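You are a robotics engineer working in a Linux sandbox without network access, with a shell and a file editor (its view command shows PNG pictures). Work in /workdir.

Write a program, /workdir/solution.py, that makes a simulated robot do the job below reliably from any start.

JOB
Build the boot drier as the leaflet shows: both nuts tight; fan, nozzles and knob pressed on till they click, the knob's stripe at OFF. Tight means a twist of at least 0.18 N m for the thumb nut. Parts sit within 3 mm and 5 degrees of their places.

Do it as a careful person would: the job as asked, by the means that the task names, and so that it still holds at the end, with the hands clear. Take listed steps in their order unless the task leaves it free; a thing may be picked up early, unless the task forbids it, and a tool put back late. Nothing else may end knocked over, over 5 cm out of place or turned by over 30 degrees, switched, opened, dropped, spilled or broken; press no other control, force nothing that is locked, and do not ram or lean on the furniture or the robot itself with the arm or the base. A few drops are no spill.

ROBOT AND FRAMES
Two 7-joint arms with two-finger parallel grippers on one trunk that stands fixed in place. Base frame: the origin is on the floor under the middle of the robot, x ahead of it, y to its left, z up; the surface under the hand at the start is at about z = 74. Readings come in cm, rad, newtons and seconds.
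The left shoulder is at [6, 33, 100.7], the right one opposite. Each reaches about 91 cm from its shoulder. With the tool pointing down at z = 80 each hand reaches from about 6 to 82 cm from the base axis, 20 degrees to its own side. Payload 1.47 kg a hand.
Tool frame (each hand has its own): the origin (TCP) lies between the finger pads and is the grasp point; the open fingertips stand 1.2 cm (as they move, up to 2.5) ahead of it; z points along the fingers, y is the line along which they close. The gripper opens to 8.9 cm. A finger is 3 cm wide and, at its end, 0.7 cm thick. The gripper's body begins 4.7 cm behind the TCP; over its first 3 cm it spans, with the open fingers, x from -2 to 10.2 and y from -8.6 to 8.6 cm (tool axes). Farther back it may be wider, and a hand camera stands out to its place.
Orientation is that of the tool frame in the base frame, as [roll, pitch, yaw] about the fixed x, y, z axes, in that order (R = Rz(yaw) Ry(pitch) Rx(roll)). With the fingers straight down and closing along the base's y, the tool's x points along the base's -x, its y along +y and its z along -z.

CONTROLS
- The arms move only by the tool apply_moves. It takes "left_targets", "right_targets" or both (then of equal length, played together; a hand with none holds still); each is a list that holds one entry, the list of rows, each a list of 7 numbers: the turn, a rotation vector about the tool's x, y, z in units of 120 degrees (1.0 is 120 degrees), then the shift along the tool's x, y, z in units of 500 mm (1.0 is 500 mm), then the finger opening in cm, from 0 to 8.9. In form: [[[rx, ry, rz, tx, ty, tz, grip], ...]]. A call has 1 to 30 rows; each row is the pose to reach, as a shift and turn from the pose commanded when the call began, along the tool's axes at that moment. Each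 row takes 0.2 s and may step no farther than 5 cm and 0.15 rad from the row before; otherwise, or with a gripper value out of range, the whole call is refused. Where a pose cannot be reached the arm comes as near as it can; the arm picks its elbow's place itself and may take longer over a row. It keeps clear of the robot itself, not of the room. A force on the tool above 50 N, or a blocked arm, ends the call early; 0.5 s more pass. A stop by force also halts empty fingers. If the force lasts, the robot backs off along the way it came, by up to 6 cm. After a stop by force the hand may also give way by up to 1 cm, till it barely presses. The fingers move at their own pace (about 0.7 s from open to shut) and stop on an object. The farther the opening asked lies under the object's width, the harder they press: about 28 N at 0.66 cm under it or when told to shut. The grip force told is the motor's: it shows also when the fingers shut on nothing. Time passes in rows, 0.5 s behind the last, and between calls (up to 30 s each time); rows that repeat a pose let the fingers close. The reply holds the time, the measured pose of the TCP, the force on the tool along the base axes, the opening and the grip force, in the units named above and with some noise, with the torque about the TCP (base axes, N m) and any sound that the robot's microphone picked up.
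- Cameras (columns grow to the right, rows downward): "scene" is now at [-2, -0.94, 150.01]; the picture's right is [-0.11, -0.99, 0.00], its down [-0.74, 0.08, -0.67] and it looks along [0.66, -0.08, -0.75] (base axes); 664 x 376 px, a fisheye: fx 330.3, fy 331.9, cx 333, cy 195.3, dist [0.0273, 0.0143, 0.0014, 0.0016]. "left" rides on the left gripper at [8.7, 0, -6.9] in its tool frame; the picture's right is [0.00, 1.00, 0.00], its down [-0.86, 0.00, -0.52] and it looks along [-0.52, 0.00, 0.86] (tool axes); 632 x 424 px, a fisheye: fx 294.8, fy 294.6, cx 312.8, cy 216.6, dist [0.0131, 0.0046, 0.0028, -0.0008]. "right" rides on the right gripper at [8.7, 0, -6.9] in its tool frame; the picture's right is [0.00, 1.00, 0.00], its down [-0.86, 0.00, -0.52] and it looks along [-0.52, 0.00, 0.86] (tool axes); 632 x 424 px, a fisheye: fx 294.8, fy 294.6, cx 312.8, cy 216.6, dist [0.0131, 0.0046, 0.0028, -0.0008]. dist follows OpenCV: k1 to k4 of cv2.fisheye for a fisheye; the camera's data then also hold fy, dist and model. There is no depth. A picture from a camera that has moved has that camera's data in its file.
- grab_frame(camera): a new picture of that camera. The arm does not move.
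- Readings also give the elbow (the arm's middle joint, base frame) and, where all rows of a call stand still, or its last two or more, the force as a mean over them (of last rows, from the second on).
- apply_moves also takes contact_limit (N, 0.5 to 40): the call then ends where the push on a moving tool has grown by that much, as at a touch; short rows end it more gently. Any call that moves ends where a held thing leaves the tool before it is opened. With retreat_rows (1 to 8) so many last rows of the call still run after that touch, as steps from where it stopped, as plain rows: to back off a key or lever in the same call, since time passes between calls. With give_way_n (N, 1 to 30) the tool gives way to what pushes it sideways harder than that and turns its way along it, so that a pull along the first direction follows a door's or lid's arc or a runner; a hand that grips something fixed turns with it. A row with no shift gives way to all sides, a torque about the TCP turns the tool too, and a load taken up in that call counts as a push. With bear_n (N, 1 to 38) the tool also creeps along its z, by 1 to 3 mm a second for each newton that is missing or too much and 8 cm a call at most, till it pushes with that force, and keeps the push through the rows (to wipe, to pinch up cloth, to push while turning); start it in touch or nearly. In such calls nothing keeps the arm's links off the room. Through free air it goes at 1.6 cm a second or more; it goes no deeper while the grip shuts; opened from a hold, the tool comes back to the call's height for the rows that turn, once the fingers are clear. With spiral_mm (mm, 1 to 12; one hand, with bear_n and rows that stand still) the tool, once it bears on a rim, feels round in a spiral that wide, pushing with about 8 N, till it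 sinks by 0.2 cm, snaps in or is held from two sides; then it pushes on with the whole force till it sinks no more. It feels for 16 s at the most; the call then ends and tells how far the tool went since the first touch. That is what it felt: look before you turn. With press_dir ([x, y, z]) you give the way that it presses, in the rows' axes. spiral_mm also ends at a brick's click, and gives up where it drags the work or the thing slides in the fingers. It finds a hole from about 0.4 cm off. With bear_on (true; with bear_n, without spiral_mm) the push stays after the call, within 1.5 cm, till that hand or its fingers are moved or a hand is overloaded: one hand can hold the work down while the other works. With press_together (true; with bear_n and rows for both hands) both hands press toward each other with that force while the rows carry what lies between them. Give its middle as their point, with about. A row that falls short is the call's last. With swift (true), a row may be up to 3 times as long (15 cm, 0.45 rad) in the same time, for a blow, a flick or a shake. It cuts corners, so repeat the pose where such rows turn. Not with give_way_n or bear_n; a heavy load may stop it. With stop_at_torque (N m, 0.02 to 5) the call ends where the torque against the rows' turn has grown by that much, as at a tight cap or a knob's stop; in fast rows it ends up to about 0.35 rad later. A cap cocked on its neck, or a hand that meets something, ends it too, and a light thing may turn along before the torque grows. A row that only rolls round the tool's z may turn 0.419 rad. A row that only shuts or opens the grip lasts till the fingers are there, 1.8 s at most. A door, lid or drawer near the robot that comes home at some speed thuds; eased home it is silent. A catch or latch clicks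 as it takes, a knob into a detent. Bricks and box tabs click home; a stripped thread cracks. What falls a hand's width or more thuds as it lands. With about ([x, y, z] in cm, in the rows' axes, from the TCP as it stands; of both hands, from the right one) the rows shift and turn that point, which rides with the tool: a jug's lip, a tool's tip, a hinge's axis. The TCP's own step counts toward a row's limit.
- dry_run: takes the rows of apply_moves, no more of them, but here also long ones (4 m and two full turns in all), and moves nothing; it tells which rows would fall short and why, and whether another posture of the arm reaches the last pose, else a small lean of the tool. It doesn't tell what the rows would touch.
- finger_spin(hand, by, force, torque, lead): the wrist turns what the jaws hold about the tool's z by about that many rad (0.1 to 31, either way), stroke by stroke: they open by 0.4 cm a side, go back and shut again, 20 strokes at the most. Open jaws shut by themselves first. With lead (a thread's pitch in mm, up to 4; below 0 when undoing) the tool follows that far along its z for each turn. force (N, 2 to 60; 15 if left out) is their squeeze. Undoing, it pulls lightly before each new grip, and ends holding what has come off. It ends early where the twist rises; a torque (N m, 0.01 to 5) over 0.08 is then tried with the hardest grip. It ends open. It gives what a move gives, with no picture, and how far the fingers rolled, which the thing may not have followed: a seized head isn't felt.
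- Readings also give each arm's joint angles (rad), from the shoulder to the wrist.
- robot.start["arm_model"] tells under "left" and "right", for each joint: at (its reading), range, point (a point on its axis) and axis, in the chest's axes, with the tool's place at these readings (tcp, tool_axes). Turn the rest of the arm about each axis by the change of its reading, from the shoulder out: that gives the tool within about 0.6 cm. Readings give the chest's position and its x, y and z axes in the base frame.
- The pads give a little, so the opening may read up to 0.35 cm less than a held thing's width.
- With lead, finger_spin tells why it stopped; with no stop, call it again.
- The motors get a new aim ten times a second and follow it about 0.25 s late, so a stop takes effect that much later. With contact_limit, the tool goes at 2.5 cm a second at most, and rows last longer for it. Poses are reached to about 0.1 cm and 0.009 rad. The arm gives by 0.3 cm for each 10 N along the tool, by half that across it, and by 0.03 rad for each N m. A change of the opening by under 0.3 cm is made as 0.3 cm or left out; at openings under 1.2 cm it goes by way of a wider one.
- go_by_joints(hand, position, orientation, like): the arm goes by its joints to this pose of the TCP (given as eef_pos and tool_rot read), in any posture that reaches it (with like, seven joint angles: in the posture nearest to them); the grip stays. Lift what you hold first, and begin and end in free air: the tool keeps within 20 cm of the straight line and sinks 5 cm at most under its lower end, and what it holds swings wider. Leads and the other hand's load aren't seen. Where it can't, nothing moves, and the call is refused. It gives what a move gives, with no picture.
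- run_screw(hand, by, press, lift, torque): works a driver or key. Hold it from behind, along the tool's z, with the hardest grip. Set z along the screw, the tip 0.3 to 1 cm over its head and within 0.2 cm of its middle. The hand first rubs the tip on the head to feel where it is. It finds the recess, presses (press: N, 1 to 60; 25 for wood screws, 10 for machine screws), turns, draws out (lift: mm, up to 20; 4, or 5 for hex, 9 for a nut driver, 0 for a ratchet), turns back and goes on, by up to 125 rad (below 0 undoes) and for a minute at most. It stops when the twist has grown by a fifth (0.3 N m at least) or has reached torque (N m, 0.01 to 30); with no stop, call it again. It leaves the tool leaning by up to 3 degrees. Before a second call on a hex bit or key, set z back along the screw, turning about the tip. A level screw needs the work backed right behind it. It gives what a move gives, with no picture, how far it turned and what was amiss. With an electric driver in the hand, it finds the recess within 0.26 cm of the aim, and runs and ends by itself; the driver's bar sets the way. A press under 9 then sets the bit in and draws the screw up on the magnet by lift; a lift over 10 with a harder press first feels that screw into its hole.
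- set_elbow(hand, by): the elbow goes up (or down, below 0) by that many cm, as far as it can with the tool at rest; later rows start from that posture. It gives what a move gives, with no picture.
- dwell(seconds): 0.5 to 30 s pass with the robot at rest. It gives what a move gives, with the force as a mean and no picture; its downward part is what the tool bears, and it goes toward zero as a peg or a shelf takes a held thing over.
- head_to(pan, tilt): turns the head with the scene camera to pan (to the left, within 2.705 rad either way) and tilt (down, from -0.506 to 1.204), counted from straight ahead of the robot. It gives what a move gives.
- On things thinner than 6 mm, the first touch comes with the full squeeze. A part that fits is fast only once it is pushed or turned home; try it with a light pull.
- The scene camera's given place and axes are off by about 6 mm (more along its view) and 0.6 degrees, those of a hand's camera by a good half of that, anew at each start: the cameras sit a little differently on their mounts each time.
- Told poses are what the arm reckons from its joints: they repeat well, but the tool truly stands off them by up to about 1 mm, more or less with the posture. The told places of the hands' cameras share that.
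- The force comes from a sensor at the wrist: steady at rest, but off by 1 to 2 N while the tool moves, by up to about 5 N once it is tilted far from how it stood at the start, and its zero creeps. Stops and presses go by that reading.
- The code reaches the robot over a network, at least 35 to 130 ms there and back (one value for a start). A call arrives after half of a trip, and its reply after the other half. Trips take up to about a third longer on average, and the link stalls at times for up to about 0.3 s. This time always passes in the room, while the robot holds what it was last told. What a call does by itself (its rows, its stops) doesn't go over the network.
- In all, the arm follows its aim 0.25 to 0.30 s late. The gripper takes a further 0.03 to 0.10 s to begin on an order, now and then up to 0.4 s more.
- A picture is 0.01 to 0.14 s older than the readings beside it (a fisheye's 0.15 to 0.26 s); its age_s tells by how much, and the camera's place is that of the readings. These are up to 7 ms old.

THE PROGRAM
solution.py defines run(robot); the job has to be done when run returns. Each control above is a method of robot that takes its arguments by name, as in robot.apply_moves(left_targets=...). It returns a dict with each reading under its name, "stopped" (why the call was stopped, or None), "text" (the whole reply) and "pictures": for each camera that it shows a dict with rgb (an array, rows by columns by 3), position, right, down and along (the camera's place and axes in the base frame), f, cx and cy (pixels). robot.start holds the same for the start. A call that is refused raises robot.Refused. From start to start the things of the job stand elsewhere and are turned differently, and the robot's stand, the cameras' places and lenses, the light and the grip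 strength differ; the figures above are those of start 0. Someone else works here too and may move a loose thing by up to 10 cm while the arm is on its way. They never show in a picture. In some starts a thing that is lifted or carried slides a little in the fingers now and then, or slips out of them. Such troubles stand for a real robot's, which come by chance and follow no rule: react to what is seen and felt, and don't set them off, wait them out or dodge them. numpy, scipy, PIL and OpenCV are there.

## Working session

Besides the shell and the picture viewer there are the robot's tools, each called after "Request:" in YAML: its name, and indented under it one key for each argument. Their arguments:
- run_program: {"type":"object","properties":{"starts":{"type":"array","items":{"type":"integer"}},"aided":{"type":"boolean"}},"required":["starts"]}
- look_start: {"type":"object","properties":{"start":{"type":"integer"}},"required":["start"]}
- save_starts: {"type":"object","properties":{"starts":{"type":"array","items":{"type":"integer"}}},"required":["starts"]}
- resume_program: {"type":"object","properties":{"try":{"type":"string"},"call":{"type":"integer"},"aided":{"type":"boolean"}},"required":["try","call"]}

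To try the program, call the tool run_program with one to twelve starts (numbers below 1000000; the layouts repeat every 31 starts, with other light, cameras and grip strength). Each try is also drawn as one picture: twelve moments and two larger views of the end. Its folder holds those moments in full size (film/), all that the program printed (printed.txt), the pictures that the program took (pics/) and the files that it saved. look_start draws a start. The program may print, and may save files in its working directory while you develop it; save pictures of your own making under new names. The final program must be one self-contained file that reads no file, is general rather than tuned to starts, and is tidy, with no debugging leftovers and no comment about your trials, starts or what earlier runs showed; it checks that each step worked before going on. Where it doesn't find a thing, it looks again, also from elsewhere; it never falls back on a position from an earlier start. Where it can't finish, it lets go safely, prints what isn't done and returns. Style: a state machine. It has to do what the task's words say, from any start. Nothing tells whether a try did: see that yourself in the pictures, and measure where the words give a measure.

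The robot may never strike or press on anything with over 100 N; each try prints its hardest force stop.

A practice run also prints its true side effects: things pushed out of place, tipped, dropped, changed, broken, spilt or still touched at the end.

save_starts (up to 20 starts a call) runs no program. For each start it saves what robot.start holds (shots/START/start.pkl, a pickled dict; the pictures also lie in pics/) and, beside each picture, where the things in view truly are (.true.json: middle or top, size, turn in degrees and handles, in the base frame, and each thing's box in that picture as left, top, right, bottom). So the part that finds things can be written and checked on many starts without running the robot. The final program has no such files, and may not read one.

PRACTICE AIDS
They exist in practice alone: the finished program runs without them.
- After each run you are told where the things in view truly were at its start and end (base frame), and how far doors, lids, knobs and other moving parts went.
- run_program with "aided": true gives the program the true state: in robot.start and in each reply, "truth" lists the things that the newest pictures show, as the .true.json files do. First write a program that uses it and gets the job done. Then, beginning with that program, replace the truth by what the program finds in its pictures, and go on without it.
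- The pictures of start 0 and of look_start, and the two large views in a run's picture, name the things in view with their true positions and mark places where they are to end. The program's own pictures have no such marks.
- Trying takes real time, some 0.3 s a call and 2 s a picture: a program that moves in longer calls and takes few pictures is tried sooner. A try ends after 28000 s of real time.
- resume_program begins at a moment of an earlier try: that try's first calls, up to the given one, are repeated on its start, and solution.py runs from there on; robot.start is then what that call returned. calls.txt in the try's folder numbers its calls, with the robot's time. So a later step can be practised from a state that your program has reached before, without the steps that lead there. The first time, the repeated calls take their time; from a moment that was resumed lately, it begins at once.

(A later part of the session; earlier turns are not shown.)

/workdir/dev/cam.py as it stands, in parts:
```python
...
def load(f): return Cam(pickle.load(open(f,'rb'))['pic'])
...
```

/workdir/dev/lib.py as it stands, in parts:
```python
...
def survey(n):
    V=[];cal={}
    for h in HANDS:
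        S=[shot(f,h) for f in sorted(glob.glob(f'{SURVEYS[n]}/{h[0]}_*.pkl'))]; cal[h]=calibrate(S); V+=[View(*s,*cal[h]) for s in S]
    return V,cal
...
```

```bash
cd /workdir && cat src/30_fit.py src/50_kin.py dev/lib.py dev/exp.py
```

```text
def edge_evidence(view, thing, others, reach):
    """For each visible edge point of the thing: how its picture moves with it, and the edges seen across it."""
    points, along, outward, paint = thing.shape.edges(thing.pose.into(view.camera.p))
    points = thing.pose.out(points)
    seen = view.shows(points, others)
    if seen.sum() < 6:
        return None
    points, paint = points[seen], paint[seen]
    uv = view.pixels(points)
    slope = np.moveaxis(view.pixels(points + 0.01 * np.eye(3)[:, None]) - uv, 0, 2) / 0.01
    tangent, out = ((slope @ (way[seen] @ thing.pose.R.T)[..., None])[..., 0] for way in (along, outward))
    tangent = unit(tangent)
    normal = tangent[:, ::-1] * [1, -1]
    outline = (normal * out).sum(1, keepdims=True)
    normal = np.where(outline < 0, -normal, normal)
    offsets = np.arange(-reach - 2, reach + 2.1, 0.5)
    line = uv[:, None] + offsets[:, None] * normal[:, None]
    colours = sum(sample(view.smooth, line + k * tangent[:, None]) for k in (-1.2, 0, 1.2)) / 3
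    step = np.linalg.norm(colours[:, 2:] - colours[:, :-2], axis=2) / np.sqrt(colours[:, 1:-1].mean(2) / 100 + 0.1)
    step = ndimage.gaussian_filter1d(step, 0.8, axis=1)
    a, b, c = step[:, :-2], step[:, 1:-1], step[:, 2:]
    peak = (b > a) & (b >= c)
    place = np.where(peak, offsets[2:-2] + 0.25 * (a - c) / np.minimum(a - 2 * b + c, -1e-6), 0)
    own = np.float32(LIKE[paint[:, None], sample(view.paints, line, cv2.INTER_NEAREST)] > 0)
    own = np.pad(ndimage.uniform_filter1d(own, 3, axis=1), ((0, 0), (2, 2)), "edge")
    hint = np.where(outline != 0, (0.15 + 0.85 * own[:, :-8]) * (1 - 0.6 * own[:, 8:]), 1)
    return points, (normal[..., None] * slope).sum(1), place, peak * hint * (b ** 2 / (b ** 2 + 64)) ** 2


def fit(views, thing, slack, others=(), widths=(3, 1.5, 1, 0.7), axes=np.eye(3)):
    """Moves the thing till its edges lie on those in the views; returns the share of its edges that was found.

    slack is how far it may shift along and turn about the axes, widths how many pixels off an edge is
    still taken, round by round. Each of several views may be a little off as well.
    """
    first, pivot = thing.pose, thing.middle
    wobble = [0.05] * 3 + [0.0015] * 3 if len(views) > 1 else [1e-5] * 6
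    prior = np.diag(1 / np.r_[slack, wobble * len(views)] ** 2)
    total, support = np.zeros(len(prior)), 0.0
    for width in widths:
        table = []
        for k, view in enumerate(views):
            evidence = edge_evidence(view, thing, others, int(3 * width + 2))
            if evidence is not None:
                points, push, place, strength = evidence
                J = np.zeros((len(points), len(prior)))
                J[:, :6] = np.hstack([push @ axes, np.cross(points - thing.middle, push) @ axes])
                J[:, 6 + 6 * k:12 + 6 * k] = np.hstack([push, np.cross(points - view.camera.p, push)])
                table.append((J, place + (J[:, :6] @ total[:6])[:, None], strength))
        if not table:
            return 0.0
        J, place, strength = map(np.concatenate, zip(*table))
        for _ in range(6):
            match = strength * np.exp(-0.5 * ((place - (J @ total)[:, None]) / width) ** 2)
            found = match.sum(1)
            weight = 0.3 * found / (found + 0.15) / max(1.0, width)
            wanted = (match * place).sum(1) / (found + 1e-9)
            total = np.linalg.solve(J.T @ (J * weight[:, None]) + prior, J.T @ (weight * wanted))
        support = float(np.mean(found / (found + 0.15)))
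        R = turn(axes @ total[3:6]) @ first.R
        thing.pose = Pose(pivot + axes @ total[:3] - R @ thing.shape.middle, R)
    return support


def calibrate(shots):
    """A hand camera's true pose on the tool, from its open fingers' outline, and the table's colour in its pictures."""
    told = joined([tool.inverse() @ Pose(p["position"], turn(turn_vector(np.transpose([p["right"], p["down"], p["along"]]))))
                   for p, tool, _ in shots])
    mount = Pose(told.p.mean(0), Rotation.from_matrix(told.R.copy()).mean().as_matrix())
    pixels = np.array([picture["rgb"] for picture, _, _ in shots])
    spots = pixels[:, ::4, ::4].reshape(-1, 3) + 2.0
    tint = np.log(spots[:, ::2] / spots[:, 1:2])
    centre = WOOD_TINT
    for reach in (0.2, 0.12, 0.08, 0.08):
        wooden = (np.abs(tint - centre).max(1) < reach) & (spots[:, 1] > 40)
        centre = np.median(tint[wooden], 0)
    wood = np.median(spots[wooden, 1]) * np.exp([centre[0], 0, centre[1]])
    view = View({**shots[0][0], "rgb": np.median(pixels, 0)}, Pose(), WIDE, mount, wood)
    view.blinds = []
    fingers = Thing("fingers", Pose(), FingerOutline(np.mean([opening for _, _, opening in shots]), mount.p))
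    view.smooth /= 6
    support = fit([view], fingers, [0.22, 0.22, 0.42, 0.004, 0.004, 0.004], (), (14, 10, 7, 5, 3, 2, 1, 0.7), mount.R)
    return (fingers.pose.inverse() @ mount if support > 0.4 else mount), wood


# ---------------------------------------------------------------- the arms

class Kinematics:
    """Forward and inverse kinematics of one arm, for many poses at once."""

    def __init__(self, model, chest, chest_axes):
        C = np.array(chest_axes, float).T
        points = np.array(model["point"], float) @ C.T + chest
        axes = unit(np.array(model["axis"], float) @ C.T)
        tcp = C @ np.array(model["tcp"], float) + chest
        tool = Rotation.from_matrix(C @ np.array(model["tool_axes"], float).T).as_matrix()
        for j in range(6, -1, -1):
            R = turn(-model["at"][j] * axes[j])
            points[j + 1:] = (points[j + 1:] - points[j]) @ R.T + points[j]
            axes[j + 1:] = axes[j + 1:] @ R.T
            tcp, tool = R @ (tcp - points[j]) + points[j], R @ tool
        self.points, self.axes, self.tcp, self.tool = points, axes, tcp, tool
        self.cross = np.cross(np.eye(3)[None], axes[:, None])
        self.low, self.high = np.array(model["range"], float).T

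    def forward(self, q):
        """Tool position and axes, and each joint's point and axis, for q of shape (n, 7)."""
        R = np.broadcast_to(np.eye(3), (len(q), 3, 3))
        at, points, axes = np.broadcast_to(self.points[0], (len(q), 3)), [], []
        for j in range(7):
            points.append(at)
            axes.append(R @ self.axes[j])
            K = self.cross[j]
            R = R @ (np.eye(3) + np.sin(q[:, j, None, None]) * K + (1 - np.cos(q[:, j, None, None])) * (K @ K))
            at = at + R @ ((self.points[j + 1] if j < 6 else self.tcp) - self.points[j])
        return at, R @ self.tool, np.stack(points, 1), np.stack(axes, 1)

    def track(self, q, p, R, steps=25, settle=0.0):
        """Joint angles near q for the poses, and whether each was reached."""
        q = q.copy()
        for k in range(steps + 1):
            at, axes_now, points, axes = self.forward(q)
            error = np.hstack([(p - at) / 25, turn_vector(R @ axes_now.transpose(0, 2, 1))])
            if k == steps:
                return q, np.abs(error).max(1) < 0.004
            J = np.concatenate([np.cross(axes, at[:, None] - points) / 25, axes], 2).transpose(0, 2, 1)
            inverse = J.transpose(0, 2, 1) @ np.linalg.inv(J @ J.transpose(0, 2, 1) + 0.002 * np.eye(6))
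            step = (inverse @ error[..., None])[..., 0]
            if settle and k < steps - 6:
                pull = 2 * (np.maximum(self.low + 0.5 - q, 0) - np.maximum(q - self.high + 0.5, 0))
                pull[:, 2] -= 0.6 * q[:, 2]
                step += settle * (pull - (inverse @ (J @ pull[..., None]))[..., 0])
            step *= np.minimum(1, 0.5 / (np.abs(step).max(1, keepdims=True) + 1e-9))
            q = np.clip(q + step, self.low + 0.05, self.high - 0.05)

    def solve(self, p, R):
        """An elbow-up posture for each pose, and whether it reaches it."""
        p, R = np.reshape(p, (-1, 3)), np.reshape(R, (-1, 3, 3))
        out = p - 20 * R[:, :, 2] - self.points[0]
        q = np.tile([0, 0.35, 0, 1.5, 0, 1.3, 0.0], (len(p), 1))
        ahead = self.forward(q[:1])[0][0] - self.points[0]
        q[:, 0] = self.axes[0][2] * (np.arctan2(out[:, 1], out[:, 0]) - np.arctan2(ahead[1], ahead[0]))
        _, now, _, axes = self.forward(q)
        level = Rotation.from_rotvec(np.cross(R[:, :, 2], now[:, :, 2])).as_matrix() @ R
        q[:, 6] = np.arctan2((np.cross(now[:, :, 0], level[:, :, 0]) * axes[:, 6]).sum(1),
                             (now[:, :, 0] * level[:, :, 0]).sum(1))
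        return self.track(np.clip(q, self.low + 0.1, self.high - 0.1), p, R, 30, 0.6)


import pickle,glob,sys,os,time
for f in sorted(glob.glob('/workdir/src/*.py')): exec(compile(open(f).read(),f,'exec'))
np.set_printoptions(precision=2,suppress=True,linewidth=170)
SURVEYS={int(r.split('start')[1]):r for r in sorted(glob.glob('/workdir/runs/008_*')+glob.glob('/workdir/runs/011_*')+glob.glob('/workdir/runs/012_*'))}
NAMES={'boot drier base':'base','charcoal filter':'filter','drier cover':'cover','short air tube':'short tube','long air tube':'long tube','fan wheel':'fan','thumb nut':'nut','air nozzle':'nozzle','timer knob':'knob'}
def shot(f,h):
    d=pickle.load(open(f,'rb')); l=d['last']
    return d['pic'],Pose(l[h+'_eef_pos'],Rotation.from_euler('xyz',l[h+'_tool_rot']).as_matrix()),l[h+'_gripper_width']
def survey(n):
    V=[];cal={}
    for h in HANDS:
        S=[shot(f,h) for f in sorted(glob.glob(f'{SURVEYS[n]}/{h[0]}_*.pkl'))]; cal[h]=calibrate(S); V+=[View(*s,*cal[h]) for s in S]
    return V,cal
def truths(n): return [(NAMES[t['name']],np.array(t['centre']),t['yaw'],t['tilt']) for t in pickle.load(open(f'/workdir/shots/{n%31}/all.pkl','rb')) if t['name'] in NAMES]
PAL=np.array([(80,130,170),(50,70,110),(0,128,255),(0,255,255),(200,180,0),(0,255,0),(255,255,255),(150,150,150),(50,50,50),(120,0,120)],np.uint8)
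def overlay(v,things,zoom=2,box=None,gam=.75,at=None):
    im=(255*(v.rgb[...,::-1]/255.)**gam).astype(np.uint8); im=cv2.resize(im,None,fx=zoom,fy=zoom,interpolation=cv2.INTER_CUBIC)
    for th in things:
        W=th.pose.out(th.shape.edges(th.pose.into(v.camera.p))[0]); W=W[v.shows(W,[o for o in things if o is not th and 'board' not in o.kind])]
        for p in (v.pixels(W)+.5)*zoom-.5: cv2.circle(im,(int(p[0]*16),int(p[1]*16)),12,(255,0,255),-1,cv2.LINE_AA,4)
    if box:
        c=(v.pixels(things[0].middle if at is None else np.array(at,float))+.5)*zoom; im=cv2.getRectSubPix(im,box,(float(c[0]),float(c[1])))
    return im
import pickle,time
np.set_printoptions(precision=2,suppress=True,linewidth=200)
def down(yaw,pitch=0):
    a=np.radians(yaw); x=np.array([np.cos(a),np.sin(a),0])
    return np.stack([x,np.cross(-UP,x),-UP],1)@turn([0,np.radians(pitch),0])
CAMP=np.array([8.7,0,-6.9]); CAMA=np.array([-0.517,0,0.856])
def lookat(t,d,yaw,pitch):
    R=down(yaw,pitch); return Pose(np.array(t,float)-d*(R@CAMA)-R@CAMP,R)
NAMES={'boot drier base':'base','charcoal filter':'filter','drier cover':'cover','short air tube':'short tube','long air tube':'long tube','fan wheel':'fan','thumb nut':'nut','air nozzle':'nozzle','timer knob':'knob'}
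class H:
    n=0
    def __init__(s,robot,h):
        s.r,s.h,s.o=robot,h,robot.start; s.mount=Pose(); s.grip=8.9; s.aim=s.pose
        if s.o[h+'_grasp_force']>5: s.grip=0
        s.K=Kinematics(robot.start['arm_model'][h],np.array(robot.start['chest position']),robot.start['chest axes'])
    @property
    def pose(s): return Pose(s.o[s.h+'_eef_pos'],Rotation.from_euler('xyz',s.o[s.h+'_tool_rot']).as_matrix())
    @property
    def w(s): return s.o[s.h+'_gripper_width']
    def say(s,tag):
        h=s.h; keep=[l for l in s.o['text'].split('\n') if not any(k in l for k in['chest','head pan','elbow:','joint angles','allow a turn','tool_rot']) and not l.startswith('left_' if h=='right' else 'right_')]
        print('  ',tag,'|'.join(l.replace(h+'_','').replace('contact_force','F').replace('gripper_width','w').replace('grasp_force','g').replace('eef_pos','p').replace('moment','M').replace(': ',' ') for l in keep).replace("the force on the tool changed by as much as was asked; the commanded pose now lies on the row's line, as far along as the tool got",'TOUCH'))
    def go(s,P):
        q,ok=s.K.solve(P.p,P.R)
        if not ok[0]: print('no ik',P.p)
        s.o=s.r.go_by_joints(hand=s.h,position=P.p.tolist(),orientation=Rotation.from_matrix(P.R).as_euler('xyz').tolist(),like=q[0].tolist()); s.aim=P
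    def move(s,P,grip=None,step=3.0,hold=0,tag=None,**kw):
        if grip is not None: s.grip=grip
        d=s.aim.inverse()@P; w=turn_vector(d.R)
        n=int(max(1,np.ceil(np.linalg.norm(d.p)/step),np.ceil(np.linalg.norm(w)/.13)))
        rows=[list(w*k/n/np.radians(120))+list(d.p*k/n/50)+[s.grip] for k in range(1,n+1)]
        rows+=[rows[-1]]*hold
        s.o=s.r.apply_moves(**{s.h+'_targets':[np.array(rows).tolist()]},**kw)
        s.aim=s.pose if s.o['stopped'] or 'bear_n' in kw else P
        if tag: s.say(tag)
    def still(s,n=1,grip=None,tag=None,**kw):
        if grip is not None: s.grip=grip
        s.o=s.r.apply_moves(**{s.h+'_targets':[[[0.]*6+[s.grip]]*n]},**kw)
        if s.o['stopped'] or 'bear_n' in kw: s.aim=s.pose
        if tag: s.say(tag)
    def exact(s,P,n=1):
        for k in range(n):
            s.move(P,hold=1); e=s.pose.p-P.p; a=turn_vector(s.pose.R@P.R.T)
            print('   exact',e,np.degrees(a))
            if np.abs(e[:2]).max()<.025 and np.abs(a).max()<.003: break
    def look(s,name=None):
        o=s.r.grab_frame(camera=s.h); s.truth=o.get('truth'); H.n+=1
        pickle.dump({'pic':o['pictures'][s.h],'truth':o.get('truth'),'last':{k:v for k,v in s.o.items() if k not in('pictures','arm_model')},'mount':(s.mount.p,s.mount.R)},open((name or 'v%03d'%H.n)+'.pkl','wb'))
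        return View(o['pictures'][s.h],s.h,s.pose,s.w,s.mount)
    def calibrate(s,base,others=()):
        V=[]
        for yaw,pit,d in[(0,10,24),(90,0,22),(-90,10,24)]:
            s.go(lookat(base.pose.p+[0,0,3],d,yaw,pit)); V.append(s.look())
        print('calib',fit(V,base,[.3,.3,1e-3,1e-4,1e-4,.03],others,widths=(6,4,3,2,1.5,1,.7),calibrate=True),base.pose.p,np.degrees(base.pose.yaw),s.mount.p.tolist(),turn_vector(s.mount.R).tolist())
    def pick(s,th,tip_z,yaw,width,pre=None,squeeze=0):
        R=down(yaw); c=th.pose.p
        s.go(Pose([c[0],c[1],max(104,th.middle[2]+16)],R)); s.move(Pose([c[0],c[1],tip_z+tip_ahead(width)+5],R),grip=8.9)
        v=s.look(); print('seen',th.kind,fit([v],th,[.3,.3,.01,.003,.003,.05]),th.pose.p,np.degrees(th.pose.yaw))
        c=th.pose.p
        if th.kind in('filter','cover'):
            y=np.degrees(th.pose.yaw)+(90 if th.kind=='filter' else 0); R=down(y+180*round((yaw-y)/180))
        G=Pose([c[0],c[1],tip_z+tip_ahead(width)],R)
        s.move(G.shifted(2*UP),grip=pre or width+2,hold=2); s.exact(G); s.still(grip=squeeze,tag='shut')
        s.rel=s.pose.inverse()@th.pose
        s.move(G.shifted(UP*(3 if 'tube' not in th.kind else 5)),step=1,tag='lift'); s.move(G.shifted(UP*12))
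    def inhand(s,th,v,others=()):
        th.pose=v.tool@s.rel
        sup=fit([v],th,[.2,.03,.1,.003,.03,.003],others,axes=v.tool.R); rel=v.tool.inverse()@th.pose
        print('inhand',th.kind,'%.2f'%sup,rel.p,'moved',rel.p-s.rel.p,np.degrees(turn_vector(rel.R@s.rel.R.T))); s.rel=rel
    def place(s,th,host,local,yaw,gap,hover=2.5,others=()):
        """bring th to gap above host@local"""
        R=down(yaw); goal=host.pose@local
        def tool(g):
            goal=host.pose@local
            if th.kind in('filter','cover','knob'): return (goal@s.rel.inverse()).shifted(UP*g)
            Rr=turn_onto(R@s.rel.z,UP)@R
            return Pose(goal.p-Rr@s.rel.p+UP*g,Rr)
        T=tool(gap+hover); s.go(Pose([T.p[0],T.p[1],max(T.p[2]+5,104)],T.R)); s.move(T)
        for k in range(2):
            v=s.look(); s.inhand(th,v); p0=host.pose.p
            print('host','%.2f'%fit([v],host,[.2,.2,.02,.001,.001,.01],[th]+list(others)),host.pose.p,host.pose.p-p0,np.degrees(host.pose.yaw))
            s.exact(tool(gap+.2))
        s.seat=tool(0); print('seat',s.seat.p)
        return s.seat
    def leave(s,opening,up=10):
        s.still(grip=opening,tag='open'); s.move(s.pose.shifted(up*UP))
def truth(lst,kind):
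    out=[]
    for t in lst:
        if NAMES.get(t['name'])==kind:
            P=level(t['centre'],np.radians(t['yaw'])); P=P@Pose(-SHAPES[kind].middle); out.append(Thing(kind,P))
    return out
```

```bash
cd /workdir && cat dev/t1.py && python3 -c "
import pickle
for t in pickle.load(open('shots/0/all.pkl','rb')): print(t)
" && cat > dev/show.py <<'EOF'
exec(open('/workdir/dev/lib.py').read())
n=int(sys.argv[1]); V,cal=survey(n)
ims=[(255*(v.rgb[...,::-1]/255.)**.75).astype(np.uint8) for v in V]
cv2.imwrite('/workdir/pics/a.png',np.vstack([np.hstack(ims[i:i+3]) for i in range(0,12,3)]))
EOF
python3 dev/show.py 31; ls runs
```

```text
exec(open('dev/lib.py').read())
MX=pickle.load(open('dev/mounts.pkl','rb')); E={}; D=[]
for n in SURVEYS:
    V,cal=survey(n)
    for h in HANDS:
        p,tool,_=shot(sorted(glob.glob(f'{SURVEYS[n]}/{h[0]}_*.pkl'))[0],h); x=MX[n,h]
        old=tool.inverse()@Pose(p['position'],np.transpose([p['right'],p['down'],p['along']]))@Pose(x[:3],turn(x[3:])); d=old.inverse()@cal[h][0]; D.append(np.r_[d.p,np.degrees(turn_vector(d.R))])
    T=[Thing(k,level(c,np.radians(y))@Pose(-SHAPES[k].middle)) for k,c,y,t in truths(n) if t==0]
    for t in T:
        c=t.middle; W=sorted([v for v in V if v.shows(c[None])[0]],key=lambda v:np.linalg.norm(v.camera.p-c))[:6]; u=t.at(t.pose)
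        s=fit(W,u,[.3,.3,.3,.05,.05,.05],[o for o in T if o is not t]); E.setdefault(t.kind,[]).append(np.r_[u.middle-c,np.degrees(angle_between(u.pose.z,UP)),s])
print(np.mean(D,0),np.std(D,0),np.abs(D).max(0))
for k,e in E.items(): e=np.array(e); print('%-11s'%k,len(e),e.mean(0),e.std(0),np.abs(e).max(0),e[:,4].min().round(2))
cv2.imwrite('pics/t.png',np.vstack([np.hstack([PAL[V[i].paints] for i in r]) for r in((0,3,5),(6,8,11))]))
{'name': 'air nozzle', 'centre': [46.0, -23.0, 77.3], 'size': [3.6, 3.6, 4.8], 'yaw': -90.0, 'tilt': 0, 'foot_top_z': [74.9, 79.7], 'box': [417, 124, 450, 157]}
{'name': 'air nozzle', 'centre': [51.4, -30.9, 76.7], 'size': [3.6, 3.6, 4.8], 'yaw': 25.0, 'tilt': 90, 'foot_top_z': [74.9, 78.5], 'box': [355, 157, 394, 188]}
{'name': 'air nozzle', 'centre': [53.0, -23.0, 77.3], 'size': [3.6, 3.6, 4.8], 'yaw': -90.0, 'tilt': 0, 'foot_top_z': [74.9, 79.7], 'box': [410, 170, 440, 202]}
{'name': 'air nozzle', 'centre': [57.0, -37.0, 76.7], 'size': [3.6, 3.6, 4.8], 'yaw': 80.0, 'tilt': 90, 'foot_top_z': [74.9, 78.5], 'box': [317, 190, 342, 227]}
{'name': 'boot drier base', 'centre': [52.2, -2.1, 77.8], 'size': [23.0, 20.0, 7.6], 'yaw': 90.0, 'tilt': 0, 'foot_top_z': [74.0, 81.6], 'box': [455, 112, 603, 240]}
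{'name': 'charcoal filter', 'centre': [37.9, 29.8, 74.9], 'size': [1.4, 14.1, 4.5], 'yaw': -180.0, 'tilt': 100, 'foot_top_z': [73.1, 76.7], 'box': [613, 96, 654, 160]}
{'name': 'charcoal filter', 'centre': [49.2, 35.0, 77.1], 'size': [1.4, 14.1, 4.5], 'yaw': -172.0, 'tilt': 0, 'foot_top_z': [74.9, 79.4], 'box': [616, 170, 656, 196]}
{'name': 'drier cover', 'centre': [65.0, 26.0, 77.1], 'size': [23.0, 15.0, 2.9], 'yaw': -90.0, 'tilt': 0, 'foot_top_z': [75.7, 78.6], 'box': [549, 210, 629, 272]}
{'name': 'fan wheel', 'centre': [46.6, 16.6, 76.6], 'size': [7.6, 7.2, 3.4], 'yaw': -173.0, 'tilt': 0, 'foot_top_z': [74.9, 78.3], 'box': [585, 139, 616, 184]}
{'name': 'long air tube', 'centre': [69.0, -30.5, 82.5], 'size': [2.8, 2.8, 15.2], 'yaw': -90.0, 'tilt': 0, 'foot_top_z': [74.9, 90.1], 'box': [355, 261, 388, 335]}
{'name': 'long air tube', 'centre': [69.0, -23.5, 82.5], 'size': [2.8, 2.8, 15.2], 'yaw': -90.0, 'tilt': 0, 'foot_top_z': [74.9, 90.1], 'box': [392, 260, 427, 334]}
{'name': 'short air tube', 'centre': [48.2, -48.5, 79.1], 'size': [2.8, 2.8, 10.2], 'yaw': -84.0, 'tilt': 0, 'foot_top_z': [74.0, 84.2], 'box': [225, 135, 261, 180]}
{'name': 'short air tube', 'centre': [60.0, -15.2, 78.6], 'size': [2.8, 2.8, 10.2], 'yaw': -172.0, 'tilt': 58, 'foot_top_z': [74.5, 82.8], 'box': [432, 214, 494, 248]}
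{'name': 'thumb nut', 'centre': [52.5, -43.9, 74.9], 'size': [2.6, 2.5, 1.5], 'yaw': -4.0, 'tilt': 15, 'foot_top_z': [73.8, 76.0], 'box': [272, 166, 292, 184]}
{'name': 'thumb nut', 'centre': [65.1, -44.4, 75.2], 'size': [2.6, 2.5, 1.5], 'yaw': 178.0, 'tilt': 90, 'foot_top_z': [74.0, 76.5], 'box': [277, 238, 288, 253]}
{'name': 'timer knob', 'centre': [49.5, -39.0, 75.9], 'size': [2.8, 2.8, 2.0], 'yaw': -125.0, 'tilt': 0, 'foot_top_z': [74.9, 76.9], 'box': [306, 146, 327, 168]}
003_start0
004_start0
005_start11
006_start11
007_start11
008_start31
008_start32
008_start33
008_start34
009_start11
010_start11
011_start35
011_start36
011_start37
011_start38
011_start39
011_start40
011_start41
011_start42
011_start43
011_start44
011_start45
011_start46
012_start47
012_start49
012_start50
012_start51
012_start53
012_start55
012_start56
012_start57
012_start58
012_start59
012_start60
```

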